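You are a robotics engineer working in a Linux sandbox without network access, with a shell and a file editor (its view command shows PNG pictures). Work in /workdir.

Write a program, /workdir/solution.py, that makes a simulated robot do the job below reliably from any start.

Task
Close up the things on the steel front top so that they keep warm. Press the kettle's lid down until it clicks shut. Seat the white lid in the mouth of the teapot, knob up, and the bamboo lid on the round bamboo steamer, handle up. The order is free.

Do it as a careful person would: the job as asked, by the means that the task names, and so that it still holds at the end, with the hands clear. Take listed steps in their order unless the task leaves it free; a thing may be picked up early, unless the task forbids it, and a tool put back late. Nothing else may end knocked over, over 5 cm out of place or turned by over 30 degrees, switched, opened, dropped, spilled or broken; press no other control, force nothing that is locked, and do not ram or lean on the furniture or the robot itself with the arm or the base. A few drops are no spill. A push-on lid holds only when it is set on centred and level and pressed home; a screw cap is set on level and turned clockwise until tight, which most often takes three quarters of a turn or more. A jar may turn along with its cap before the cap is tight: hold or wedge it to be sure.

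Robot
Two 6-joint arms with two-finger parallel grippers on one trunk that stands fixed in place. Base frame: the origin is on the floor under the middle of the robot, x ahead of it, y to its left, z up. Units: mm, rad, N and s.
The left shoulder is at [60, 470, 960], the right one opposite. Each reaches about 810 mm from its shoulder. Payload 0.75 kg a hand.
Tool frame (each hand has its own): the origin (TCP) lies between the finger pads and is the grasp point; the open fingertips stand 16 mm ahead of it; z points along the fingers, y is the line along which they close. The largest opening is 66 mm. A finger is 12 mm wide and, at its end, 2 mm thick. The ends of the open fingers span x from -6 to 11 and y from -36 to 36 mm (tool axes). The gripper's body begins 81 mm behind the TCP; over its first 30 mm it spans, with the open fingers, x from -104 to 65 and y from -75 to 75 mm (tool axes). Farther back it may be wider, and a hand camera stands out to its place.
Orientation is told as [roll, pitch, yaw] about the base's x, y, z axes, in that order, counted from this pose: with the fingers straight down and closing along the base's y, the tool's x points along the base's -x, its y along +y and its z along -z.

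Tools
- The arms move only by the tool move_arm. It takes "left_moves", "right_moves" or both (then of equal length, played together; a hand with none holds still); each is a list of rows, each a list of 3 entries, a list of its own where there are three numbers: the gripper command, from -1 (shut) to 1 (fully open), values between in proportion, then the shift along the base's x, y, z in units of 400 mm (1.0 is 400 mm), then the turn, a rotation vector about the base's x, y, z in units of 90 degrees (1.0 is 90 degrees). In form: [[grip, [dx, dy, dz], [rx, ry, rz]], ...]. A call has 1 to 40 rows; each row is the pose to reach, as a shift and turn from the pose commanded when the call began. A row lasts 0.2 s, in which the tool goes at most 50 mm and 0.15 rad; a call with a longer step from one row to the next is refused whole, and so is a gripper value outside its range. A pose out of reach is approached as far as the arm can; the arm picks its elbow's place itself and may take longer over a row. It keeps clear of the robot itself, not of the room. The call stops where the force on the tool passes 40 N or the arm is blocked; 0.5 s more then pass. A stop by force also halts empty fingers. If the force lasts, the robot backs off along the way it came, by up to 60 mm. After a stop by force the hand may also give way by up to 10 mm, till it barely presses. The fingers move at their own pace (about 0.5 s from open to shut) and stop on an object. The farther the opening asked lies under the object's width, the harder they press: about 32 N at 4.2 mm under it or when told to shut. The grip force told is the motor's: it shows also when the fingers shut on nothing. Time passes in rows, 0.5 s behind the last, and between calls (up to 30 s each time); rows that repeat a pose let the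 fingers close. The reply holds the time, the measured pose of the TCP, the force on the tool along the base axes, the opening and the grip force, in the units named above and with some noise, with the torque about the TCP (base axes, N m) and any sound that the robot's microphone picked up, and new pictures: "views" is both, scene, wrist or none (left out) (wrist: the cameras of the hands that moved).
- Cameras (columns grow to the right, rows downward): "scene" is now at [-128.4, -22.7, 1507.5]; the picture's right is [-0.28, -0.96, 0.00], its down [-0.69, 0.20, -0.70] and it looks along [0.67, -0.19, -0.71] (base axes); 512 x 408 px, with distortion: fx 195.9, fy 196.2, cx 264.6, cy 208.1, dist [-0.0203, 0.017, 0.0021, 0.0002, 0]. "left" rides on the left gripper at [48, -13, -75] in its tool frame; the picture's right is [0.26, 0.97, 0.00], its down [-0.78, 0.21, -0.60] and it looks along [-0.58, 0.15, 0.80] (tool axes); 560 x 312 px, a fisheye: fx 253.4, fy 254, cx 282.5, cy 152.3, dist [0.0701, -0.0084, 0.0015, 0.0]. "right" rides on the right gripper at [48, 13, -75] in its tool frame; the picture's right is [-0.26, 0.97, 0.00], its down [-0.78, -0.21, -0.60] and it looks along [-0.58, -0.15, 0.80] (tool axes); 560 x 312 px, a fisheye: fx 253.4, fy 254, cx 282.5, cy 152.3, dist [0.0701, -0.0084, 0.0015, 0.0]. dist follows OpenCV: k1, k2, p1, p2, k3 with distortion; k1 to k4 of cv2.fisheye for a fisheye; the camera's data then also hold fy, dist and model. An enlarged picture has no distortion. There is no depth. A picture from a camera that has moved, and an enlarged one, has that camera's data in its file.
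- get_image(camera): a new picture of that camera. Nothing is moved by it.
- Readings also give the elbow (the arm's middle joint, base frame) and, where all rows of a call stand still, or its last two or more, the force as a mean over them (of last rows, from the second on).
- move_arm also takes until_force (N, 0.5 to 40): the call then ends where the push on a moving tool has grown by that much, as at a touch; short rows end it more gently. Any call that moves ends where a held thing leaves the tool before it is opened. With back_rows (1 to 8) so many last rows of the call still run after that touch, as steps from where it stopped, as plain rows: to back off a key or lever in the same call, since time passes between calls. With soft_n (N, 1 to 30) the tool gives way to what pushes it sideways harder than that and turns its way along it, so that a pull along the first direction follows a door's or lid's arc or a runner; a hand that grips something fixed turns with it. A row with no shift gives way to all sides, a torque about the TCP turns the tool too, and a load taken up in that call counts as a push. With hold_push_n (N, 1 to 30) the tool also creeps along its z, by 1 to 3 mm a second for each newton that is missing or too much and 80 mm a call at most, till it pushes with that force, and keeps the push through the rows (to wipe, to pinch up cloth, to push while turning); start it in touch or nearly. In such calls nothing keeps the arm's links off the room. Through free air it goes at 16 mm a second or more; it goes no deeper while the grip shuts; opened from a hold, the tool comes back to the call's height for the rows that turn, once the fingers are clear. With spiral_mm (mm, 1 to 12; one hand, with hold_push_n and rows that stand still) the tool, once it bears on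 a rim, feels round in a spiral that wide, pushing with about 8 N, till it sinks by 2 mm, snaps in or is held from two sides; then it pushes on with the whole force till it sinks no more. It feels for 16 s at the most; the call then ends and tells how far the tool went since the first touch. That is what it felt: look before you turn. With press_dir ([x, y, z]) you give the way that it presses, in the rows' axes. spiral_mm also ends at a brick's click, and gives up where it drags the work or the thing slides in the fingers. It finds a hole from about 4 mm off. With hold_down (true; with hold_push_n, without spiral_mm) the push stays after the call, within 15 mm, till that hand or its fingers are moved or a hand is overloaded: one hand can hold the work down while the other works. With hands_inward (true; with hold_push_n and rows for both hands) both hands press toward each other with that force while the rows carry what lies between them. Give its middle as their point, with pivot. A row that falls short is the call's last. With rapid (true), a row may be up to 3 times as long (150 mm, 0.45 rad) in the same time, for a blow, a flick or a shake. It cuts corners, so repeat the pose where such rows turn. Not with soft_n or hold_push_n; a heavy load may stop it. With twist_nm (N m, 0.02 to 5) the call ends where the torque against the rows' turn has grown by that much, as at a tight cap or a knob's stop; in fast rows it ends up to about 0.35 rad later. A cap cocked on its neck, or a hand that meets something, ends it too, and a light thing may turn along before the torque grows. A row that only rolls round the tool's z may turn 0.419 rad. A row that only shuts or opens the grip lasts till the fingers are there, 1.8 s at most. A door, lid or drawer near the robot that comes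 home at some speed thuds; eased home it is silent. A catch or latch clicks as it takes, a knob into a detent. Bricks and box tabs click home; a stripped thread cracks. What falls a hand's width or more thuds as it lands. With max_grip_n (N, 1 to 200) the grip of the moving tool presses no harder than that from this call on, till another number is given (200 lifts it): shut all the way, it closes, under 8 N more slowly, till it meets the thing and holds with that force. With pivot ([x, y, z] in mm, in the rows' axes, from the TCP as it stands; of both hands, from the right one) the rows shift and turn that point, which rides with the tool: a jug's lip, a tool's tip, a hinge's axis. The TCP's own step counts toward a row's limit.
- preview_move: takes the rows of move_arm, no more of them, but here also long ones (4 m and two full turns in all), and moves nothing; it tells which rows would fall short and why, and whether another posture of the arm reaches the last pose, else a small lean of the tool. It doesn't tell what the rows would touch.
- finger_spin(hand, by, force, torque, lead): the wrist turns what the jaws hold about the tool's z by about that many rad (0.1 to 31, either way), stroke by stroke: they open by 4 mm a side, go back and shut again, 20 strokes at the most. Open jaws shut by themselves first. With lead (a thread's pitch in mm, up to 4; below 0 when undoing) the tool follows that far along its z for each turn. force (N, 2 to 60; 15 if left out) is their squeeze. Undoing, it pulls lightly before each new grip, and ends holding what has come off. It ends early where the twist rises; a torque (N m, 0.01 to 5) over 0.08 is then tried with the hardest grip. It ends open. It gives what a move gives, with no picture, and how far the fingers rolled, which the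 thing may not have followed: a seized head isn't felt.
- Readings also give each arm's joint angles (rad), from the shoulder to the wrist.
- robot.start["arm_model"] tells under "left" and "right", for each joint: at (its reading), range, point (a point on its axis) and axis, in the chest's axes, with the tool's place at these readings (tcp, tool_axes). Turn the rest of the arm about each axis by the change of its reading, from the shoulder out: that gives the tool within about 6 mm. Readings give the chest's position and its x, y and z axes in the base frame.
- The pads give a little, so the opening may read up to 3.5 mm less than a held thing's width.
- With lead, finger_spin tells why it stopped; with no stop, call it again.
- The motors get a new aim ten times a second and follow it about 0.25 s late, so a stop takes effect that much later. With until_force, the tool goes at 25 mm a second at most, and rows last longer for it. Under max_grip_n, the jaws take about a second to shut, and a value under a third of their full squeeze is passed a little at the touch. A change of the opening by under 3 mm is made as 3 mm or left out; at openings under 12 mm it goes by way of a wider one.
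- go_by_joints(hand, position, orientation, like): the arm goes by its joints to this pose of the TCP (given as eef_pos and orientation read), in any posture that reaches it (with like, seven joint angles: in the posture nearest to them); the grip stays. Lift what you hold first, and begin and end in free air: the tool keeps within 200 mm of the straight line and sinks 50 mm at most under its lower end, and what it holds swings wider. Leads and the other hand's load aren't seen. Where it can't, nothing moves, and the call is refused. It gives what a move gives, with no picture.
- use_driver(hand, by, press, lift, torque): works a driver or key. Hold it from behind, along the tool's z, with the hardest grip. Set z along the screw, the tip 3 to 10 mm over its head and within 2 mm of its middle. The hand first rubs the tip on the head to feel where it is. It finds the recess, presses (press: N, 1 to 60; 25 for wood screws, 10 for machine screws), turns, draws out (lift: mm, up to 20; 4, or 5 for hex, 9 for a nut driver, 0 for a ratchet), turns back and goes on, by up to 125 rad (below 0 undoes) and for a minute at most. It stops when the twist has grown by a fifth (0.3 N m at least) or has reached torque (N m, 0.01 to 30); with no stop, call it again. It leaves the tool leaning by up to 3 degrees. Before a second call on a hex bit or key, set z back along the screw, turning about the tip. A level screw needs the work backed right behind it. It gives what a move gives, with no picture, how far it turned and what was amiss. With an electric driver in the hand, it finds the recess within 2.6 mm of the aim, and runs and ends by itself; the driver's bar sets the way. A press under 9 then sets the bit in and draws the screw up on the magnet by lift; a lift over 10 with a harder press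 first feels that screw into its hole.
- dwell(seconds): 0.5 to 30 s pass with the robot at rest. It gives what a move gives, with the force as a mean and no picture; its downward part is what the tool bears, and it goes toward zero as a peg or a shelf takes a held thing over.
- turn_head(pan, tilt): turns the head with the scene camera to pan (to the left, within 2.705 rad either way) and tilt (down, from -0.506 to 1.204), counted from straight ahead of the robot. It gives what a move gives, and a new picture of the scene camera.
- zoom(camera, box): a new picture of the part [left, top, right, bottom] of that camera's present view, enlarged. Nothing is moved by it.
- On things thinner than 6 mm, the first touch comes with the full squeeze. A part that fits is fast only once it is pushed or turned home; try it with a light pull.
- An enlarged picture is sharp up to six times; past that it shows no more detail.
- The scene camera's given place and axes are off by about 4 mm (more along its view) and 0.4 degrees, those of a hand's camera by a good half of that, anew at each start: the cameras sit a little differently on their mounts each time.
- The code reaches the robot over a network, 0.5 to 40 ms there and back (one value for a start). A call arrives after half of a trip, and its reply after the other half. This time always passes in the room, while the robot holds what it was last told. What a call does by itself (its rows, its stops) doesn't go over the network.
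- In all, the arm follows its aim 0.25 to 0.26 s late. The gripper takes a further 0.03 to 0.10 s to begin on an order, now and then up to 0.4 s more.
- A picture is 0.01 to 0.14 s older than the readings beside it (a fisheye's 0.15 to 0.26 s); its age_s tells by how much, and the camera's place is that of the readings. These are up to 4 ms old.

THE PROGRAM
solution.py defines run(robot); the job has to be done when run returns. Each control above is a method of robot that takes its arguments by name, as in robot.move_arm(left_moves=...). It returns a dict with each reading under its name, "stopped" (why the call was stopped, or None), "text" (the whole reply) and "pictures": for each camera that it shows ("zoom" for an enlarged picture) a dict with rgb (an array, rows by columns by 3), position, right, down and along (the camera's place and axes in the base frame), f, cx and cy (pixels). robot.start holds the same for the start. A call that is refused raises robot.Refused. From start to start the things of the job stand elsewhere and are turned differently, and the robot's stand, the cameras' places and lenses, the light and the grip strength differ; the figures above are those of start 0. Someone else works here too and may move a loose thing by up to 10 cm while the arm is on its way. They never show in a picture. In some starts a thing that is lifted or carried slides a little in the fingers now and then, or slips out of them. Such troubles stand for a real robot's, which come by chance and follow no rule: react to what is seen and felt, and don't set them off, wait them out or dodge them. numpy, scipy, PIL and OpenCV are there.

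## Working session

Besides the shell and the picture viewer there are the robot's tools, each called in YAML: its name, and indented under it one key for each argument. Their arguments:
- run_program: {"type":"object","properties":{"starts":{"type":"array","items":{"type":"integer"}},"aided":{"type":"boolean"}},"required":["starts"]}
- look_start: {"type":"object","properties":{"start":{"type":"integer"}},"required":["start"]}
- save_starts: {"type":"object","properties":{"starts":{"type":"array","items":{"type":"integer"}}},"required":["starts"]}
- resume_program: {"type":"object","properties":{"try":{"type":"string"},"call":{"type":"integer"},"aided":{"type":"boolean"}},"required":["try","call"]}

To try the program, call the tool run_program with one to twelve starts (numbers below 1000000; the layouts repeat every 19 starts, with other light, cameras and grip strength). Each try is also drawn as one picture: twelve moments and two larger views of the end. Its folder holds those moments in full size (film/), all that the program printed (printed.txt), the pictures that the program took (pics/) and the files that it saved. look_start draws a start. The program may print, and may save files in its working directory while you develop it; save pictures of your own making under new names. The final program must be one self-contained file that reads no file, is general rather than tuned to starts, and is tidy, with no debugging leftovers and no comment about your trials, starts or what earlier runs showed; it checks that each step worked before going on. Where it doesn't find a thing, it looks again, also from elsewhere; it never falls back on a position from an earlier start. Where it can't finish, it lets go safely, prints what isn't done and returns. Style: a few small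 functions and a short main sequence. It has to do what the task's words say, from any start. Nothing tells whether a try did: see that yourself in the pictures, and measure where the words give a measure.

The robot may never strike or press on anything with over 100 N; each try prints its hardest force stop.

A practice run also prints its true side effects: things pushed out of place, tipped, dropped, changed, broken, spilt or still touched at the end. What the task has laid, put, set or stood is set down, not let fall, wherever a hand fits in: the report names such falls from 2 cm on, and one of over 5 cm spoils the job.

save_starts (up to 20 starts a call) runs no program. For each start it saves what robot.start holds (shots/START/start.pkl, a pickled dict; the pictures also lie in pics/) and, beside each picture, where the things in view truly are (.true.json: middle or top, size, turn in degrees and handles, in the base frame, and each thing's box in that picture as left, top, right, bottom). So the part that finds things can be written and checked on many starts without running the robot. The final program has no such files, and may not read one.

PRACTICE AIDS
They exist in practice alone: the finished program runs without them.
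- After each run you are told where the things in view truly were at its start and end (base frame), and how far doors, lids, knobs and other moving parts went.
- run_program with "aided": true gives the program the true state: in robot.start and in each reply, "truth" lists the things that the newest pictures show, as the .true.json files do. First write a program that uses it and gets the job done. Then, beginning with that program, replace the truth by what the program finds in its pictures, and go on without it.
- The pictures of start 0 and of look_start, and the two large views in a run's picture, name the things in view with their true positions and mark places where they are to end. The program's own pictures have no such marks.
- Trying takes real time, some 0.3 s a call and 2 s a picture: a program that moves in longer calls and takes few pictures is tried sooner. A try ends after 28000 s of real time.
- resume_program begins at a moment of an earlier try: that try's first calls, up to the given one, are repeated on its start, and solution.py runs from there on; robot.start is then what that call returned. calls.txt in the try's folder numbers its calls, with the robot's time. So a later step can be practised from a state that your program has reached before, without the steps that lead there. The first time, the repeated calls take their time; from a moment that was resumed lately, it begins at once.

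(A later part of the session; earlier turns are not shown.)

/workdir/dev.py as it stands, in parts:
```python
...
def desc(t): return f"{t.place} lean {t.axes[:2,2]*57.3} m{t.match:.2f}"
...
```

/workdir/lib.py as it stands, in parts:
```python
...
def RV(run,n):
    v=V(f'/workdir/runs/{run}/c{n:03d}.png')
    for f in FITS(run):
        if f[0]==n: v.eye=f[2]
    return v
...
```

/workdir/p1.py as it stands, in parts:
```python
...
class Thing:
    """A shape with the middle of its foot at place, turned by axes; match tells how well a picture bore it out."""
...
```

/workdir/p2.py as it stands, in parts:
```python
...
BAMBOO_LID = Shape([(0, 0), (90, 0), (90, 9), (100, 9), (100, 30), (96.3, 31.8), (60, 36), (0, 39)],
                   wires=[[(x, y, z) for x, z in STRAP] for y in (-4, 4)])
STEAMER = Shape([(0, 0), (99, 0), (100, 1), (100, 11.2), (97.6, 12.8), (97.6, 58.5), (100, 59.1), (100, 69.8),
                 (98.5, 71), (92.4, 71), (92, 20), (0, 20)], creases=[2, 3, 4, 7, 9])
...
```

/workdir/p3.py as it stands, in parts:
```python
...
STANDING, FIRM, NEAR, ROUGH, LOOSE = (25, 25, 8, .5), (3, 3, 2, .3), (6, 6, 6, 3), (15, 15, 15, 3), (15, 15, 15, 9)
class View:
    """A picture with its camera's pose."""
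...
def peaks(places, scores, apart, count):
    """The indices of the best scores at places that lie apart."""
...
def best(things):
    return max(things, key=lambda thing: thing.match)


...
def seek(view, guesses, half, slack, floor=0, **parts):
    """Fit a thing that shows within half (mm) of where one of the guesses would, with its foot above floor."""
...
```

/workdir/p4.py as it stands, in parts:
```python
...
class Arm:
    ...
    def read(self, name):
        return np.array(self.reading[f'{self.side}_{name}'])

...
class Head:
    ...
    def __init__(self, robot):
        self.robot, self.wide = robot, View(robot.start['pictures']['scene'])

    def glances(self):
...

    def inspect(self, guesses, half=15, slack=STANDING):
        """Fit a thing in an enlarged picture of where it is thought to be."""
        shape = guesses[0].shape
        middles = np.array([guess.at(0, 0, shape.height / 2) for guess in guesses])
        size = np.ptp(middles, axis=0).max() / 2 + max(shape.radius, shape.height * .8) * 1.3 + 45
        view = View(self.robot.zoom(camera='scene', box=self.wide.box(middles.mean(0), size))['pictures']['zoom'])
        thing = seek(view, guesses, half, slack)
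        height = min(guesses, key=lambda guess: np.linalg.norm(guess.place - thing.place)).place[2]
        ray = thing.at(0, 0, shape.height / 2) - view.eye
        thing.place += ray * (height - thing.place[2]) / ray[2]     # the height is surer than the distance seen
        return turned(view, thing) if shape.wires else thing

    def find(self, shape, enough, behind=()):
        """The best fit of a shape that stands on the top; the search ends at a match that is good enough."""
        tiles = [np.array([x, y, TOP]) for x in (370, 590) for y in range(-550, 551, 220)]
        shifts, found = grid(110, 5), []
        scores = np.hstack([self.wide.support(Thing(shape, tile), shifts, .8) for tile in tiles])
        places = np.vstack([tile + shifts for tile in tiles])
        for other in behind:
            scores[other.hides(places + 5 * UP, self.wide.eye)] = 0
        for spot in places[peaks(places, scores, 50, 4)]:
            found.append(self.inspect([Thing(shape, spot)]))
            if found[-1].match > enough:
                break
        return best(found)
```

```bash
cd /workdir && cat p5.py; cat dev.py build.sh sh.sh br.sh why.py v.py
```

```text
# ---------------------------------------------------------------- the job

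PINCH = np.array([3.5, 0, 7])     # the middle of the fingers' gripping faces, in tool axes
FINGERTIP = np.array([5, 0, 15])
HINGE = np.array([0, -62, 199])   # of the kettle's lid, in the kettle's frame


@dataclass
class Cover:
    """A lid with its vessel; heights count from the foot of each."""
    lid: Shape
    vessel: Shape
    handle: float                 # height of the knob or strap
    width: float                  # what the grip reads on it
    seat: float                   # height of the seated lid in the vessel
    standoff: float               # distance of the watching camera
    perches: list                 # how a fallen lid can rest on or against the vessel: radius, height, outward tilt


TEAPOT_COVER = Cover(WHITE_LID, TEAPOT, 36, 18, 110.5, 290, [(3, 113, -5), (10, 114, -15), (20, 118, 0)])
STEAMER_COVER = Cover(BAMBOO_LID, STEAMER, 50, 7.5, 63.5, 390,
                      [(15, 67, -2), (50, 67, -2), (85, 67, -2), (120, 55, 37), (150, 44, 29), (180, 35, 23)])


def shut_kettle(head, arm):
    """Push the lid over along its arc with shut fingers and press it down beside its knob."""
    for _ in head.glances():
        if (kettle := head.find(KETTLE, .3)).match > .25:
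            break
    else:
        return False
    near = -np.sign(kettle.axes[0, 0])
    axes = aim(bearing(-near * kettle.axes[:, 0]), 35)
    arc = [kettle.at(*(HINGE + [30 * near, 80 * np.cos(angle), 80 * np.sin(angle)])) - axes @ FINGERTIP
           for angle in np.radians([115, 80, 50, 25])]
    arm.opening = 0
    if not (arm.go(arc[0] + [-60, 0, 80], axes) and arm.go(arc[0], axes, 6, 20)):
        return False
    if np.linalg.norm(head.inspect([kettle]).place - kettle.place) > 12:
        return False
    if arm.move([np.r_[place - arc[0], STILL] for place in arc[1:]], [12, 12, 12]):
        arm.step(-55 * UP, 4, until_force=14)
    arm.hop([-30, 0, 80])
    return arm.clicked


def survey(head, cover):
    """Find a vessel and the likely poses of its lid, which may stand on the top or rest on the vessel."""
    outward = [np.array([np.cos(angle), np.sin(angle), 0]) for angle in np.radians(range(0, 360, 20))]
    for _ in head.glances():
        vessel = head.find(cover.vessel, .5)
        lids = [head.find(cover.lid, .65, behind=[vessel])]
        if lids[0].match < .65:
            perches = [Thing(cover.lid, vessel.place + r * out + z * UP, spin(np.cross(UP, out) * np.radians(tilt)))
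                       for r, z, tilt in cover.perches for out in outward]
            lids.append(head.inspect([head.inspect(perches, .3 * cover.lid.radius, LOOSE)], 8, NEAR))
        if vessel.match > .3 and best(lids).match > .48:
            return vessel, sorted((lid for lid in lids if lid.match > .48), key=lambda lid: -lid.match)
    return None, []


def postures(arm, cover, vessel, lid):
    """The tool's axes for taking the lid, were it level, and for seating it."""
    if cover.lid.wires:
        level = spin(swing(lid.axes[:, 2], UP)) @ lid.axes
        return aim((bearing(level[:, 0]) + 55) % 180 - 55, 20), aim(bearing(vessel.place - arm.shoulder), 20)
    hover = vessel.at(0, 0, vessel.shape.height + 70) - arm.shoulder
    tilt = next((t for t in range(45, 55) if np.linalg.norm(hover - 200 * aim(-15, t)[:, 2]) < 555), 55)
    return aim(-15, tilt), aim(-15, tilt)


def pick(arm, cover, lid, axes):
    """Close in on the lid's handle by the hand's own camera and grip it."""
    def station(back, up):
        return lid.at(0, 0, cover.handle + up) - axes @ (PINCH + back * np.array([-.3, 0, .95]))

    arm.opening = 66
    arm.go(np.r_[station(90, 0)[:2], 1040], axes)
    for back, up, slack in [(90, 0, ROUGH), (15, 18, NEAR)] + [(0, 12, NEAR)] * 3:
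        if not arm.go(station(back, up), axes, 10 if back else 3, 20):
            return False
        lid = seek(arm.view(), scatter(lid, slack, slack[0] * 2), slack[0] * 1.5, slack, wires=True)
        if lid.match < .4:
            return False
        arm.opening, miss = 45, station(0, 12) - arm.place
        NOTE('miss', miss)  #DBG
        if not back and np.linalg.norm(np.cross(miss, lid.axes[:, 2])) < 2.5:
            break
    arm.step(lid.axes[:, 2] * (lid.axes[:, 2] @ miss - 11), 4)
    NOTE('miss', station(0, 0) - arm.place)  #DBG
    arm.grip(0)
    return abs(arm.read('grip_width') - cover.width) < 4


def watch(watcher, cover, vessel, extra=0):
    """Take a picture from where the vessel's rim shows clear of the fingers."""
    rim = vessel.at(0, 0, vessel.shape.height)
    axes = aim(bearing(rim - watcher.shoulder), 43)
    camera = rim - axes @ unit(np.array([-.34, .13 * watcher.sign, .93])) * (cover.standoff + extra)
    watcher.opening = 66
    watcher.go(camera + axes @ (-48, 13 * watcher.sign, 75), axes)
    return watcher.view()


def follow(watcher, cover, vessel):
    """Look from farther off for a vessel that may have been moved."""
    seen = seek(watch(watcher, cover, vessel, 150), scatter(vessel, (80, 80, 5, 1), 80), 30, ROUGH)
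    seen = seek(watcher.zoom(seen), scatter(seen, ROUGH, 30), 15, ROUGH)
    return Thing(cover.vessel, np.r_[seen.place[:2], TOP]) if seen.match > .33 else vessel


class Fitting:
    """A held lid over its vessel, as the camera of the other hand sees the two."""

    def __init__(self, arm, watcher, cover, vessel):
        self.arm, self.watcher, self.cover = arm, watcher, cover
        lid = Thing(cover.lid, arm.place + arm.axes @ PINCH - cover.handle * UP)
        seen = seek(watch(watcher, cover, vessel), scatter(vessel, ROUGH, 8), 30, ROUGH, behind=[lid])
        self.lid = lid.moved(seen.place - vessel.place)
        self.vessel = seek(watcher.zoom(seen), scatter(seen, ROUGH, 30), 15, ROUGH, behind=[self.lid])

    @property
    def offset(self):
        """The lid's place, counted from its seat."""
        return self.vessel.local(self.lid.place) - self.cover.seat * UP

    @property
    def lean(self):
        return swing(self.vessel.axes[:, 2], self.lid.axes[:, 2])

    @property
    def seated(self):
        return self.offset[2] < 2.2 and np.linalg.norm(self.lean) < .065 and np.hypot(*self.offset[:2]) < 7

    def sight(self, slacks=(NEAR,)):
        """Fit both in a new picture. True if it bears them out; if not, they stay where they were thought to be."""
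        view = self.watcher.zoom(self.vessel)
        floor = self.vessel.at(0, 0, self.cover.seat + min(self.offset[2] - 6, 4))[2]     # an open mouth mimics a lid
        lid = best(seek(view, scatter(self.lid, slack, slack[3] * 6), slack[0] * 1.3, slack, floor,
                        behind=[self.vessel]) for slack in slacks)
        vessel = seek(view, [self.vessel], 5, FIRM, behind=[lid])
        if seen := lid.match > .4 and vessel.match > .3:
            self.lid, self.vessel = lid, vessel
        NOTE('off', self.offset, 'lean', np.degrees(self.lean), TRUE(self.cover), seen)  #DBG
        return seen

    def centre(self, goal):
        """Bring the lid level to an offset from its seat."""
        for _ in range(7):
            miss, turn = goal - self.offset, -self.lean * (np.linalg.norm(self.lean) > .025)
            if np.hypot(*miss[:2]) < 1.8 and abs(miss[2]) < 6 and np.linalg.norm(turn) < .04:
                return True
            before, sweep = self.arm.place, np.cross(turn, self.cover.handle * UP)
            moved = self.arm.hop(self.vessel.axes @ miss + sweep, turn, 8)
            self.lid = self.lid.moved(self.arm.place - before - sweep, turn)
            if not (moved and self.arm.holding and self.sight()):
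                break
        return False

    def lower(self):
        """Let the lid down until it bears, and see how it lies."""
        before = self.arm.place
        moved = self.arm.step(-(self.offset[2] + 4) * UP, 3)
        self.lid = self.lid.moved(self.arm.place - before)
        self.sight()
        return moved and self.arm.holding

    def release(self):
        """Press the lid home, let go, and see that it stays seated."""
        self.arm.move([np.zeros(6)] * 5, [1] * 5, hold_push_n=12, press_dir=[0, 0, -1])
        self.arm.grip(40)
        self.arm.hop(25 * UP - 25 * self.arm.axes[:, 2], pace=10)
        return self.sight() and self.seated

    def seat(self):
        """Lower the lid into the mouth; where it bears on the rim, try again a little nearer or farther."""
        if self.vessel.match < .35 or not self.sight((NEAR, LOOSE)):
            return False
        clear = (self.vessel.shape.height - self.cover.seat + 9) * UP
        ahead = unit(self.vessel.local(self.watcher.wide.eye) * [1, 1, 0])
        for bias in (0, 0, 2.5, -2.5):
            if not (self.centre(clear + bias * ahead) and self.lower()):
                return False
            if self.seated:
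                return self.release()
        return False


def put_back(arm, place, axes):
    """Set a held lid down where it was taken from."""
    high = max(arm.place[2], place[2]) + 25
    for stop, within in (np.r_[arm.place[:2], high], 15), (np.r_[place[:2], high], 8), (place + 12 * UP, 3):
        arm.go(stop, axes, within, 20)
        if not arm.holding:
            return
    arm.step(place - arm.place - 2 * UP, 3)
    arm.grip(45)


def draw_out(arm, lid, vessel):
    """Draw a held lid away from a vessel that it would graze on its way up."""
    away = (lid.place - vessel.place) * [1, 1, 0]
    lack = vessel.shape.radius + lid.shape.radius + 15 - np.linalg.norm(away)
    if lack > 0 and lid.place[2] < TOP + 10:
        arm.hop(lack * unit(away) + 12 * UP, pace=10)


def carry(arm, watcher, cover, vessel, level, axes):
    """Lift the held lid level, bring it over its vessel and seat it."""
    above = (vessel.shape.height + cover.handle + 28) * UP - axes @ PINCH
    vessel = WRONG(cover, vessel)  #DBG
    for _ in range(3):
        lane = min(arm.place[1], vessel.place[1] + 50)     # clear of the kettle's handle, on the left
        lift = arm.way(np.array([arm.place[0], lane, TOP + above[2]]), level)
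        if FAKE(arm, cover, vessel.place + above, axes, lift): return False  #DBG
        if not (arm.go(vessel.place + above, axes, 15, via=lift) and arm.holding):
            return False
        done = Fitting(arm, watcher, cover, vessel).seat()
        if not arm.holding:
            return done
        vessel, level = follow(watcher, cover, vessel), axes
    return False


def put_on(head, arm, watcher, cover):
    """Take the lid with one hand and seat it under the eye of the other."""
    vessel, lids = survey(head, cover)
    for lid in lids:
        level, axes = postures(arm, cover, vessel, lid)
        if pick(arm, cover, lid, spin(swing(UP, lid.axes[:, 2])) @ level):
            break
        arm.grip(45)
        arm.park()
    else:
        return False
    taken = arm.place, arm.axes
    try:
        draw_out(arm, lid, vessel)
        return arm.holding and carry(arm, watcher, cover, vessel, level, axes)
    finally:
        watcher.park()
        if arm.holding:
            put_back(arm, *taken)


def attempt(robot, job, arms):
    """Try a job once, and leave both hands parked."""
    try:
        done = job()
        NOTE('RESULT', done)  #DBG
        print(done)  #DBG
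        return done
    except robot.Refused as refusal:
        print('Refused:', refusal)
        return False
    finally:
        for arm in arms:
            arm.park()


def run(robot):
    robot = Logged(robot)  #DBG
    head, left, right = Head(robot), Arm(robot, 'left'), Arm(robot, 'right')
    jobs = {"the kettle's lid": lambda: shut_kettle(head, left),
            "the teapot's lid": lambda: put_on(head, left, right, TEAPOT_COVER),
            "the steamer's lid": lambda: put_on(head, right, left, STEAMER_COVER)}
    left.park()
    right.park()
    for name, job in jobs.items():
        if SKIP(name): continue  #DBG
        if not any(attempt(robot, job, (left, right)) for _ in range(10)):
            print('Not done:', name)
import pickle, json, time
np.set_printoptions(precision=1,suppress=True,linewidth=160)
DBG=None
NAMES={WHITE_LID:'teapot lid',TEAPOT:'teapot',BAMBOO_LID:'steamer lid',STEAMER:'bamboo steamer',KETTLE:'kettle',None:'kettle lid',FINGERS:'fingers'}
def NOTE(*a):
    if DBG: DBG.f.write('   # '+' '.join(str(x) for x in a)+'\n'); DBG.f.flush()
def desc(t): return f"{t.place} lean {t.axes[:2,2]*57.3} m{t.match:.2f}"
def SHOW(view,guess,found,parts):
    if not DBG: return
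    n=view.picture.get('n',0); name=NAMES.get(found.shape,'?')
    NOTE(f'c{n:03d}',name,desc(found),'off guess',found.place-guess.place)
    DBG.fits.append((n,name,view.eye,guess.place,guess.axes,found.place,found.axes,found.match,{k:([(NAMES[t.shape],t.place,t.axes) for t in v] if k=='behind' else v) for k,v in parts.items()}))
    pickle.dump(DBG.fits,open('fits.pkl','wb'))
def TRUE(cover):
    if not DBG or NAMES[cover.lid] not in DBG.truth or NAMES[cover.vessel] not in DBG.truth: return ''
    a,b=DBG.truth[NAMES[cover.lid]],DBG.truth[NAMES[cover.vessel]]
    return f"TRUE {np.array(a['centre'])-b['centre']-([0,-4,70] if cover.lid is WHITE_LID else [0,0,53])} tilt {a['tilt']}"
class Logged:
    def __init__(s,robot):
        global DBG
        s.r=robot; s.start=robot.start; s.Refused=robot.Refused; s.n=0; s.log=[]; s.fits=[]; s.truth={t['name']:t for t in robot.start.get('truth',[])}; s.f=open('moves.txt','w'); s.lf=open('log.pkl','wb'); DBG=s
    def __getattr__(s,name):
        def call(**k):
            r=getattr(s.r,name)(**k); s.n+=1; line=f'{s.n} {name[:4]} '
            for t in r.get('truth',[]) or []:
                o=s.truth.get(t['name'],{}); s.truth[t['name']]=t
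                if t['name'] in NAMES.values() and (o.get('centre'),o.get('tilt'))!=(t['centre'],t.get('tilt')): line+=f"[{t['name']} {[int(c) for c in t['centre']]}/{t.get('tilt',t.get('now'))}] "
            pickle.dump((s.n,name,k,{a:b for a,b in r.items() if a!='pictures'}),s.lf); s.lf.flush()
            for c,p in (r.get('pictures') or {}).items():
                p['n']=s.n; cv2.imwrite(f'c{s.n:03d}.png',p['rgb'][:,:,::-1],[cv2.IMWRITE_PNG_COMPRESSION,1]); json.dump({a:(np.array(b).tolist()) for a,b in p.items() if a!='rgb'},open(f'c{s.n:03d}.json','w'))
            extra=[l[:110] for l in r['text'].split('\n') if not l.startswith(('left_','right_','time_s','chest','head','left joints','right joints','stops so far'))]
            for h in ('left','right'):
                if h+'_moves' in k:
                    row=k[h+'_moves'][-1]
                    line+=f"{h[0].upper()} n{len(k[h+'_moves'])} d{np.array(row[1])*400} -> {np.array(r[h+'_eef_pos'])} {np.degrees(r[h+'_orientation']).round().astype(int)} F{np.array(r[h+'_contact_force']).round().astype(int)} w{r[h+'_grip_width']} "
            line+=' '.join(f'{a}={b}' if a!='camera' else b for a,b in k.items() if not a.endswith('moves') and a!='box')+f" {extra if (name=='move_arm' and extra) else [e for e in extra if 'heard' in e] or ''}"
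            s.f.write(' '.join(line.split())+'\n'); s.f.flush()
            return r
        return call


DROPS={}
WRONGS={}
def WRONG(cover,vessel):
    todo=WRONGS.get(NAMES[cover.vessel])
    return vessel.moved(np.r_[todo.pop(0),0]) if todo else vessel
SKIPS=()
def SKIP(name): return any(s in name for s in SKIPS)
def FAKE(arm,cover,goal,axes,lift):
    todo=DROPS.get(NAMES[cover.lid])
    if not todo: return False
    back,side,down=todo.pop(0); u=unit((arm.place-goal)*[1,1,0]) if np.hypot(*(arm.place-goal)[:2])>3 else np.array([0,-1.,0])
    arm.go(goal+back*u+side*np.cross(UP,u),axes,15,20,lift)
    if not arm.holding: todo.insert(0,(back,side,down)); return True
    if down: arm.hop(-down*UP)
    NOTE('FAKE DROP',back,side,down); arm.grip(45); return True


#!/bin/bash
cd /workdir
if [ "$1" = final ]; then cat p1.py p2.py p3.py p4.py p5.py | grep -v '#DBG' > solution.py; else cat p1.py p2.py p3.py p4.py dev.py p5.py > solution.py; fi
python3 -c "import solution" && wc -l solution.py
#!/bin/bash
# sh.sh run from to : lines of calls from..to
awk -v a=$2 -v b=$3 '/^[0-9]/{n=$1} n>=a && n<=b' runs/$1/moves.txt | grep -v ' zoom scene$' | cut -c1-${4:-210}
#!/bin/bash
# brief: only offs, results, stops, truth moves of vessels
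grep -E "# off|RESULT|stopped|# miss" runs/$1/moves.txt | cut -c1-${2:-150}
import sys,re,glob
for run in sorted(sum([glob.glob(f'runs/{a}*') for a in sys.argv[1:]],[])):
    L=open(run+'/moves.txt').read().split('\n')
    for i,l in enumerate(L):
        if 'RESULT' in l and 'False' in l:
            print('==',run,l.strip())
            prev=[x for x in L[max(0,i-9):i] if not re.search(r' zoom (left|right|scene)$|get_ (left|right)$|turned',x)]
            for x in prev[-5:]: print('     ',x.strip()[:190])
from lib import *
# v.py cols run:n ...
ims=[]
for a in sys.argv[2:]:
    run,ns=a.split(':')
    for n in ns.split(','): ims.append(show(run,abs(int(n)),int(n)>0))
tile(ims,int(sys.argv[1]))
```

```bash
cd /workdir && ./sh.sh 020_start32 40 135 230
```

```text
40 move R n15 d[ 0. 0. 92.3] -> [ 420. 23.5 1114.1] [ 0 -43 52] F[-3 -5 0] w66.0
41 move R n30 d[-130. -543.5 35.9] -> [ 292.3 -521. 1152.6] [ 1 -9 0] F[ 8 -4 10] w66.0
   # RESULT True
42 move L n17 d[-97.5 0. 132.9] -> [ 418.8 146.3 1105.1] [ -1 -46 -14] F[ 4 -7 5] w40.4
43 move L n24 d[-128.8 373.7 44.9] -> [ 293.3 521.5 1153.3] [ -1 -10 0] F[9 3 9] w40.4
44 turn pan=-0.1 tilt=0.8
   # c045 bamboo steamer [ 429.1 -112.7  804.5] lean [-0.4  0.1] m0.66 off guess [-5.9 -2.7  4.5]
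   # c046 steamer lid [ 453.2 -381.2  806.5] lean [-0.3  0.4] m0.97 off guess [-1.8 -1.2  6.5]
   # turned 24 3.56 0.86
47 move R n16 d[ 116.7 115.4 -112.6] -> [ 402.2 -406.1 1039.8] [ -1 -21 24] F[-10 0 -3] w66.0
48 move R n15 d[ 6.8 0.5 -111. ] -> [ 412.3 -406.4 932.3] [ -1 -21 24] F[-2 0 5] w66.0
49 get_ right
   # c049 steamer lid [ 447.4 -381.   797.4] lean [1.4 0. ] m0.75 off guess [-11.3   3.7  -2.6]
   # miss [ 37.4  25.8 -65.1]
50 move [steamer lid [469, -329, 826]/0] R n12 d[ 29.2 22.2 -47.3] -> [ 441.8 -385.3 886.1] [ -1 -20 24] F[3 0 7] w45.0
51 get_ right
   # c051 steamer lid [ 449.1 -373.1  806.4] lean [-2.   0.9] m0.23 off guess [1.7 8.  9. ]
52 move R n4 d[0. 0. 0.] -> [ 441.2 -385.3 885.3] [ -1 -20 24] F[ 0 -1 6] w45.0
53 move R n17 d[-21.2 0. 224.7] -> [ 423. -383.9 1100. ] [ -1 -19 24] F[15 2 8] w45.0
54 move R n16 d[-133. -136.1 50. ] -> [ 286. -520.1 1159. ] [ 0 -12 1] F[ 3 -2 9] w45.0
   # RESULT False
55 turn pan=-0.1 tilt=0.8
   # c056 bamboo steamer [ 428.9 -112.8  804.7] lean [-0.4  0.1] m0.63 off guess [-6.1 -2.8  4.7]
   # c057 steamer lid [ 470.8 -330.5  805.2] lean [-0.4  0.3] m0.92 off guess [-4.2 -0.5  5.2]
   # turned 16 4.46 0.84
58 move R n18 d[ 136.9 173. -119. ] -> [ 420.1 -347.2 1035.9] [ -1 -19 16] F[-12 -4 -5] w66.0
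59 move R n15 d[ 2.8 0.1 -107.3] -> [ 424.9 -348.2 934.3] [ 0 -21 16] F[-1 -1 5] w66.0
60 get_ right
   # c060 steamer lid [ 464.  -333.   796.5] lean [1.3 0.2] m0.75 off guess [-11.3  -0.   -3.5]
   # miss [ 41.3  15.7 -68. ]
61 move R n13 d[ 32.6 13.3 -50.2] -> [ 459.5 -332.5 883. ] [ 0 -21 16] F[2 0 6] w45.0
62 get_ right
   # c062 steamer lid [ 465.7 -333.4  798. ] lean [1.4 0.4] m0.65 off guess [ 1.6 -0.4  1.5]
   # miss [  8.5  -0.1 -15.3]
63 move R n10 d[ 8.5 -0.1 -15.3] -> [ 466.6 -333.2 868.8] [ -1 -20 16] F[-2 -1 4] w45.0
64 get_ right
   # c064 steamer lid [ 466.1 -333.4  798.7] lean [1.3 0.4] m0.62 off guess [ 0.4 -0.   0.7]
   # miss [ 1.7  0.6 -0.3]
65 move R n6 d[ -0.3 -0.1 -11.3] -> [ 466.2 -333.2 857.3] [ -1 -20 17] F[2 0 7] w45.0
   # miss [ 1.8  0.5 -0.8]
66 move R n4 d[0. 0. 0.] -> [ 465.9 -333.3 856.6] [ -1 -20 17] F[-6 -1 3] w7.3
67 move [steamer lid [433, -111, 894]/3] R n22 d[-32.4 220.4 100.2] -> [ 435.6 -114.7 953.7] [ 0 -20 43] F[-2 -2 -2] w0.0 ['stopped in row 22 (right hand): the held thing left the tool; the commanded pose is now the measured one']
   # RESULT False
68 move R n17 d[-15.6 0. 156.3] -> [ 423.2 -113.5 1114.4] [ 0 -20 43] F[8 8 9] w0.0
69 move R n26 d[-133.2 -406.5 35.6] -> [ 288.5 -519.6 1152.5] [ 1 -10 0] F[ 8 -3 9] w0.0
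70 turn pan=-0.1 tilt=0.8
   # c071 bamboo steamer [ 469.1 -125.1  806.5] lean [-0.1 -0.1] m0.25 off guess [ -5.9 -10.1   6.5]
   # c072 bamboo steamer [556.8 367.3 789.2] lean [ 0.3 -0.1] m0.16 off guess [ 11.8   2.3 -10.8]
   # c073 bamboo steamer [ 428.8 -112.8  804.1] lean [0.1 0.5] m0.42 off guess [ 3.8 -2.8  4.1]
   # c074 bamboo steamer [586.9 117.1 810.3] lean [-0.2 -0.2] m0.14 off guess [-3.1  2.1 10.3]
   # c075 steamer lid [544.3 364.9 797.9] lean [-0.  0.] m0.20 off guess [-5.7 -0.1 -2.1]
   # turned 24 0.28 0.15
   # c076 steamer lid [593.3 123.6 801.8] lean [-0.  -0.1] m0.19 off guess [-6.7  3.6  1.8]
   # turned 140 1.4 0.14
   # c077 steamer lid [617.2 369.3 792.1] lean [ 0. -0.] m0.20 off guess [-7.8 -5.7 -7.9]
   # turned -152 1.4 0.65
   # c078 steamer lid [593.9 174.9 798.7] lean [-0.  -0.1] m0.18 off guess [-6.1 -0.1 -1.3]
   # turned 52 1.46 0.31
   # c079 steamer lid [ 440.  -111.2  870.1] lean [-3.1 -0.9] m0.83 off guess [-7.2  2.2  3.1]
   # turned -140 4.07 0.91
   # c080 steamer lid [ 437.8 -111.   871.8] lean [-3.2 -0.7] m0.91 off guess [-5.1  0.8  4.8]
   # turned -136 4.83 1.12
81 move R n22 d[ 107.9 368.9 -112.5] -> [ 392.5 -151.5 1036.6] [ -2 -23 45] F[-11 -10 -4] w65.9
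82 move R n13 d[ 3.9 0.8 -43.6] -> [ 400.5 -151.1 1000.4] [ -2 -24 45] F[2 2 8] w65.9
83 get_ right
   # c083 steamer lid [ 432.1 -117.4  864.6] lean [-1.5  0.3] m0.75 off guess [-10.   -5.6  -2.4]
   # miss [ 30.2  34.6 -66. ]
84 move R n14 d[ 22.8 28.1 -48.6] -> [ 421.8 -123.4 949.3] [ -2 -23 45] F[-4 -5 1] w44.9
85 get_ right
   # c085 steamer lid [ 434.  -116.6  866.2] lean [-1.7  0.3] m0.57 off guess [1.8 0.8 1.5]
   # miss [ 10.5   7.6 -13.3]
86 move R n11 d[ 10.5 7.6 -13.3] -> [ 433.2 -115.6 935.5] [ -2 -23 45] F[2 2 6] w44.9
87 get_ right
   # c087 steamer lid [ 433.7 -116.7  866.3] lean [-2.   0.1] m0.53 off guess [-0.3 -0.1  0.1]
   # miss [-1.4 -0.5  0.6]
88 move R n6 d[ 0.4 -0. -10.4] -> [ 432.8 -115.5 925.2] [ -2 -23 45] F[1 1 5] w44.9
   # miss [-0.6 -0.6 -1.1]
89 move R n4 d[0. 0. 0.] -> [ 433. -115.3 925.2] [ -2 -23 45] F[-5 -5 4] w7.3
90 move [steamer lid [432, -109, 918]/0] R n13 d[-0.2 2.5 31.6] -> [ 434.3 -112.8 955.6] [ 0 -20 44] F[1 1 5] w7.3
91 move [steamer lid [432, -109, 916]/1] L n25 d[ -31.9 -436.8 -129.4] -> [ 257. 85.4 1024.2] [ 1 -43 -58] F[-4 3 3] w66.0
92 get_ left
   # c092 bamboo steamer [ 419.4 -114.4  802.9] lean [0.6 0.8] m0.56 off guess [-12.8  -0.9   2.9]
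93 zoom [steamer lid [432, -110, 916]/1] left
   # c093 bamboo steamer [ 420.6 -114.4  802.9] lean [0.5 0.8] m0.65 off guess [ 1.2 -0.   0. ]
94 zoom [steamer lid [432, -110, 915]/1] left
   # c094 steamer lid [ 426.3 -111.1  892.1] lean [0.7 1.3] m0.66 off guess [ 5.5  3.3 -8.5]
   # c094 steamer lid [ 426.3 -111.1  892.1] lean [0.7 1.3] m0.66 off guess [ 5.5  3.3 -8.5]
   # c094 bamboo steamer [ 420.6 -114.4  802.8] lean [0.5 0.8] m0.66 off guess [ 0.1  0.  -0. ]
   # off [ 4.9  2.  25.9] lean [-0.5  0.2  0. ] TRUE [ 5.  2. 26.] tilt 1 True
95 move [steamer lid [426, -113, 889]/0] R n13 d[-5. -2.1 -9.3] -> [ 427.7 -116.7 948.9] [ 0 -20 44] F[ 1 -1 0] w0.0 ['stopped in row 13 (right hand): the held thing left the tool; the commanded pose is now the measured one']
96 move L n13 d[ 0. 0. 85.8] -> [ 258.4 86.2 1116.6] [ 0 -44 -57] F[1 1 6] w66.0
97 move L n25 d[ 31.6 433.8 33.4] -> [ 291.3 521.5 1145.7] [-1 -9 0] F[9 4 9] w66.0
   # RESULT False
98 move R n17 d[ -7.7 0. 161.1] -> [ 426.8 -113.3 1101. ] [ 0 -19 44] F[16 15 10] w0.0
99 move R n26 d[-136.8 -406.7 49. ] -> [ 286.7 -521.5 1166.5] [ 1 -11 0] F[10 -4 11] w0.0
100 turn pan=-0.1 tilt=0.8
   # c101 bamboo steamer [556.6 367.3 789.3] lean [0.3 0. ] m0.16 off guess [ 11.6   2.3 -10.7]
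   # c102 bamboo steamer [ 456.2 -124.4  806.4] lean [-0. -0.] m0.20 off guess [-8.8 -9.4  6.4]
   # c103 bamboo steamer [586.8 116.8 810.6] lean [-0.1 -0.1] m0.14 off guess [-3.2  1.8 10.6]
   # c104 bamboo steamer [ 682.3 -511.3  789.2] lean [-0.1 -0.1] m0.12 off guess [  7.3  -1.3 -10.8]
   # c105 steamer lid [543.6 364.9 799.3] lean [-0.1  0.1] m0.21 off guess [-6.4 -0.1 -0.7]
   # turned 28 0.32 0.16
   # c106 steamer lid [590.5 121.7 803.3] lean [-0.1 -0.1] m0.17 off guess [-9.5  1.7  3.3]
   # turned 140 1.44 0.16
   # c107 steamer lid [617.1 369.2 792.1] lean [ 0. -0.] m0.19 off guess [-7.9 -5.8 -7.9]
   # turned -156 1.22 0.6
   # c108 steamer lid [593.  174.8 799.6] lean [-0.  -0.1] m0.18 off guess [-7.  -0.2 -0.4]
   # turned 52 1.55 0.35
   # c109 steamer lid [ 428.6 -113.6  867.2] lean [-0.2  0.3] m0.77 off guess [-48.2  12.    0.2]
   # turned -136 4.14 1.13
   # c110 steamer lid [ 428.6 -114.   867. ] lean [-0.4  0.2] m0.83 off guess [-0.2 -0.4 -0. ]
   # turned -132 4.59 1.18
111 turn pan=0.25 tilt=0.8
   # c112 bamboo steamer [556.7 365.4 790.1] lean [0.3 0.2] m0.17 off guess [ 6.7  0.4 -9.9]
   # c113 bamboo steamer [ 456.9 -125.7  805.9] lean [-0.  -0.2] m0.20 off guess [ -8.1 -10.7   5.9]
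   # c114 bamboo steamer [604.8 150.4 795.7] lean [ 0.  -0.1] m0.14 off guess [-0.2 -4.6 -4.3]
   # c115 bamboo steamer [508.7 327.6 819.6] lean [-0.4 -0. ] m0.14 off guess [ 3.7 -7.4 19.6]
   # c116 steamer lid [578.2 350.6 798.3] lean [0. 0.] m0.22 off guess [ 8.2 -4.4 -1.7]
   # turned 24 1.08 0.39
   # c117 steamer lid [585.1 118.4 807.1] lean [-0.1 -0.1] m0.19 off guess [-4.9 -1.6  7.1]
   # turned 136 1.59 0.33
   # c118 steamer lid [617.9 365.  792.5] lean [-0.   0.1] m0.21 off guess [-2.1 -5.  -7.5]
   # turned 24 1.85 0.7
   # c119 steamer lid [ 577.8 -668.9  800.2] lean [ 0. -0.] m0.13 off guess [ 12.8 -18.9   0.2]
   # turned 136 0.5 0.27
   # c120 steamer lid [ 428.1 -112.9  868. ] lean [-0.4  0. ] m0.79 off guess [-49.   14.1   1. ]
   # turned 48 4.51 1.29
   # c121 steamer lid [ 427.8 -113.2  868. ] lean [-0.5  0.1] m0.84 off guess [-1.2 -0.1  1. ]
   # turned -136 4.73 1.07
122 turn pan=-0.45 tilt=0.8
   # c123 bamboo steamer [ 458.4 -124.5  803.9] lean [-0.   0.1] m0.21 off guess [-1.6 -9.5  3.9]
   # c124 bamboo steamer [555.2 345.4 793.6] lean [-0.1  0.1] m0.16 off guess [10.2 -4.6 -6.4]
   # c125 bamboo steamer [608.5 153.6 791.2] lean [ 0.2 -0. ] m0.11 off guess [-6.5 -6.4 -8.8]
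   # c126 bamboo steamer [591.6 117.  803.9] lean [-0.2 -0.1] m0.14 off guess [6.6 2.  3.9]
   # c127 steamer lid [598.7 126.2 798.1] lean [-0.  0.] m0.21 off guess [-21.3   1.2  -1.9]
   # turned 140 1.39 0.18
   # c128 steamer lid [626.  377.  796.7] lean [0. 0.] m0.16 off guess [ 6.   2.  -3.3]
   # turned 28 1.41 0.8
   # c129 steamer lid [564.2 348.9 791.8] lean [-0.  0.] m0.19 off guess [-0.8 -1.1 -8.2]
   # turned 32 0.57 0.18
   # c130 steamer lid [586.2 175.2 798.8] lean [-0.  0.] m0.17 off guess [-8.8  0.2 -1.2]
   # turned 64 1.73 0.29
   # c131 steamer lid [ 430.1 -114.9  865.1] lean [-0.3  0.2] m0.76 off guess [-46.8  10.1  -1.9]
   # turned 44 4.02 1.06
   # c132 steamer lid [ 429.1 -115.   865.8] lean [-0.3  0.3] m0.84 off guess [ 0.7 -0.3 -1.2]
   # turned 44 4.83 1.25
   # RESULT False
133 turn pan=-0.1 tilt=0.8
   # c134 bamboo steamer [556.  366.6 790. ] lean [ 0.3 -0.1] m0.16 off guess [ 11.    1.6 -10. ]
   # c135 bamboo steamer [ 459.3 -114.   804.5] lean [-0.2 -0. ] m0.19 off guess [-0.7  1.   4.5]
```

```bash
cd /workdir && cat lib.py && ls runs | tail -30 && ls runs/020_start32 | head -20 && python3 v.py 3 020_start32:-100,102,110 
```

```text
import json,pickle,sys,cv2,numpy as np
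[exec(open(f'/workdir/{f}.py').read(),globals()) for f in ('p1','p2','p3','p4','dev','p5')]
np.set_printoptions(precision=1,suppress=True,linewidth=170)
def pic(f):
    p=json.load(open(f[:-4]+'.json')); p['rgb']=cv2.imread(f)[:,:,::-1].copy(); return p
def V(f): return View(pic(f))
def bright(im):
    g=np.percentile(im,98); return (255*np.clip(im/g,0,1)**0.7).astype(np.uint8)
def canvas(v): return bright(v.picture['rgb'][:,:,::-1].copy())
def draw(im,v,t,col=(0,255,0),**parts):
    P,_=t.outline(v.eye,max(4/v.scale(t.place),1),**parts)
    for p in v.project(P): 
        if abs(p).max()<5000: cv2.circle(im,(int(p[0]*16),int(p[1]*16)),12,col,-1,cv2.LINE_AA,4)
    return im
def LOG(run):
    f=open(f'/workdir/runs/{run}/log.pkl','rb'); out={}
    while True:
        try: x=pickle.load(f)
        except EOFError: return out
        for n,name,k,r in (x if isinstance(x,list) else [x]): out[n]=(name,k,r)
def tool(log,n,side):
    while side+'_eef_pos' not in log[n][2]: n-=1
    r=log[n][2]; return np.array(r[side+'_eef_pos']),Rotation.from_euler('xyz',r[side+'_orientation']).as_matrix()@TOOL_DOWN
def truth(log,n,name):
    while True:
        for t in log[n][2].get('truth') or []:
            if t['name']==name: return t
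        n-=1
def tile(ims,cols,out='/workdir/m.png'):
    W=max(i.shape[1] for i in ims); rows=[]
    for r in range(0,len(ims),cols):
        H=max(i.shape[0] for i in ims[r:r+cols]); M=np.zeros((H,W*cols,3),np.uint8)
        for k,i in enumerate(ims[r:r+cols]): M[:i.shape[0],k*W:k*W+i.shape[1]]=i
        rows.append(M)
    cv2.imwrite(out,np.vstack(rows))
SH={v:k for k,v in NAMES.items()}
def FITS(run): return pickle.load(open(f'/workdir/runs/{run}/fits.pkl','rb'))
def RV(run,n):
    v=V(f'/workdir/runs/{run}/c{n:03d}.png')
    for f in FITS(run):
        if f[0]==n: v.eye=f[2]
    return v
def show(run,n,dots=True):
    v=RV(run,n); im=canvas(v)
    for f in FITS(run):
        if f[0]==n and dots:
            parts={k:([Thing(SH[a],b,c) for a,b,c in x] if k=='behind' else x) for k,x in f[8].items()}
            draw(im,v,Thing(SH[f[1]],f[5],f[6]),(0,255,0) if 'lid' in f[1] else (0,0,255),**parts)
    cv2.putText(im,f'{run} {n}',(3,12),0,.45,(0,255,255),1); return im
017_start108
017_start109
017_start110
017_start111
018_start108
018_start111
019_start108
019_start111
019_start19
019_start20
019_start21
019_start22
019_start23
019_start24
019_start25
019_start26
019_start27
019_start28
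020_start14
020_start28
020_start29
020_start30
020_start31
020_start32
020_start33
020_start34
020_start35
020_start36
020_start37
020_start38
c003.json
c003.png
c004.json
c004.png
c008.json
c008.png
c013.json
c013.png
c014.json
c014.png
c015.json
c015.png
c018.json
c018.png
c020.json
c020.png
c022.json
c022.png
c027.json
c027.png
```

View /workdir/m.png

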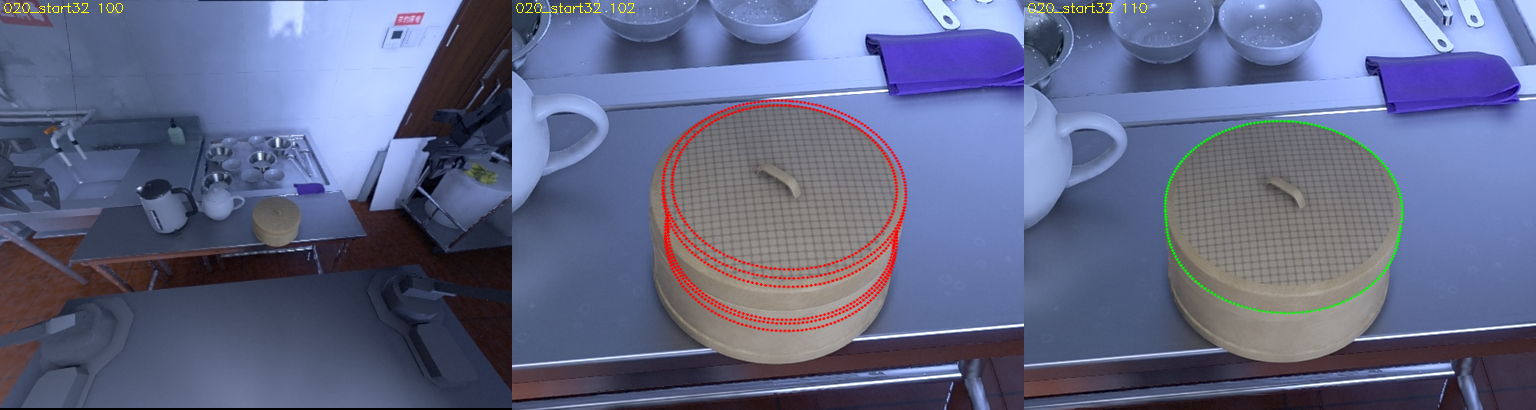

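```bash
cd /workdir && export OMP_NUM_THREADS=1 && cat > k1.py <<'E'
from lib import *
run='020_start32'
for n in (102,109,110,113,120,121,123,131,132):
    v=RV(run,n)
    t=seek(v,[Thing(STEAMER,(429,-113,800))],15,STANDING)
    lid=Thing(BAMBOO_LID,(429,-114,866))
    u=seek(v,[Thing(STEAMER,(429,-113,800))],15,STANDING,behind=[lid])
    print(n,desc(t),'|',desc(u))
E
python3 k1.py; grep -l "teapot lid \[[0-9]*, [0-9-]*, 9[23][0-9]\]" runs/0*/moves.txt | wc -l
```

```text
102 [ 427.1 -112.1  806.6] lean [ 0.1 -0.2] m0.38 | [ 427.8 -112.3  805.5] lean [ 0.2 -0. ] m0.54
109 [ 428.5 -112.3  805.5] lean [ 0.1 -0.1] m0.33 | [ 426.7 -111.6  797.1] lean [-0.  -0.1] m0.40
110 [ 427.4 -112.4  806.1] lean [0.1 0. ] m0.36 | [ 428.2 -112.6  804.7] lean [0.1 0.1] m0.52
113 [ 426.6 -111.4  807.7] lean [-0.1  0. ] m0.39 | [ 427.2 -111.6  806.5] lean [0.  0.1] m0.57
120 [ 428.5 -111.7  805.4] lean [ 0.1 -0.2] m0.32 | [ 429.  -111.6  804.4] lean [ 0.1 -0.1] m0.43
121 [ 426.5 -111.3  807.5] lean [ 0.  -0.1] m0.39 | [ 427.1 -111.4  806.5] lean [ 0.1 -0.1] m0.57
123 [ 428.  -113.5  804.6] lean [0.2 0.1] m0.39 | [ 427.9 -113.5  804.6] lean [0.2 0.1] m0.54
131 [ 429.2 -113.7  804.2] lean [ 0.1 -0.1] m0.30 | [ 429.6 -113.7  803.4] lean [ 0.1 -0.1] m0.43
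132 [ 428.  -113.5  804.7] lean [0.2 0.1] m0.37 | [ 428.  -113.5  804.6] lean [0.2 0.1] m0.53
56
```

```bash
cd /workdir && mkdir -p old/v4 && cp p?.py old/v4/ && python3 - <<'E'
import re
s=open('p4.py').read()
s=s.replace("""        self.robot, self.wide = robot, View(robot.start['pictures']['scene'])
""","""        self.robot, self.wide, self.last_seen = robot, View(robot.start['pictures']['scene']), {}
""")
s=s.replace("def inspect(self, guesses, half=15, slack=STANDING):","def inspect(self, guesses, half=15, slack=STANDING, behind=()):")
s=s.replace("        thing = seek(view, guesses, half, slack)\n","        thing = seek(view, guesses, half, slack, behind=behind)\n")
s=s.replace("""        for spot in places[peaks(places, scores, 50, 4)]:
            found.append(self.inspect([Thing(shape, spot)]))
            if found[-1].match > enough:
                break
""","""        for spot in [*places[peaks(places, scores, 50, 4)], *self.last_seen.get(shape, [])]:
            found.append(self.inspect([Thing(shape, spot)]))
            if found[-1].match > enough:
                self.last_seen[shape] = [found[-1].place]
                break
""")
open('p4.py','w').write(s)
s=open('p5.py').read()
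s=s.replace("""            lids.append(head.inspect([head.inspect(perches, .3 * cover.lid.radius, LOOSE)], 8, NEAR))
""","""            lids.append(head.inspect([head.inspect(perches, .3 * cover.lid.radius, LOOSE)], 8, NEAR))
            vessel = best([vessel, head.inspect([vessel], behind=lids[1:])])
""")
open('p5.py','w').write(s)
E
./build.sh && cat runs/020_start32/calls.txt | sed -n '95,101p' | cut -c1-150; cat runs/020_start32/printed.txt
```

```text
747 solution.py
95 237.4 s move_arm
96 240.5 s move_arm
97 246.0 s move_arm
98 249.9 s move_arm
99 255.6 s move_arm
100 256.6 s turn_head
101 259.1 s zoom
True
True
False
False
False
False
False
False
False
False
False
False
Not done: the steamer's lid
```

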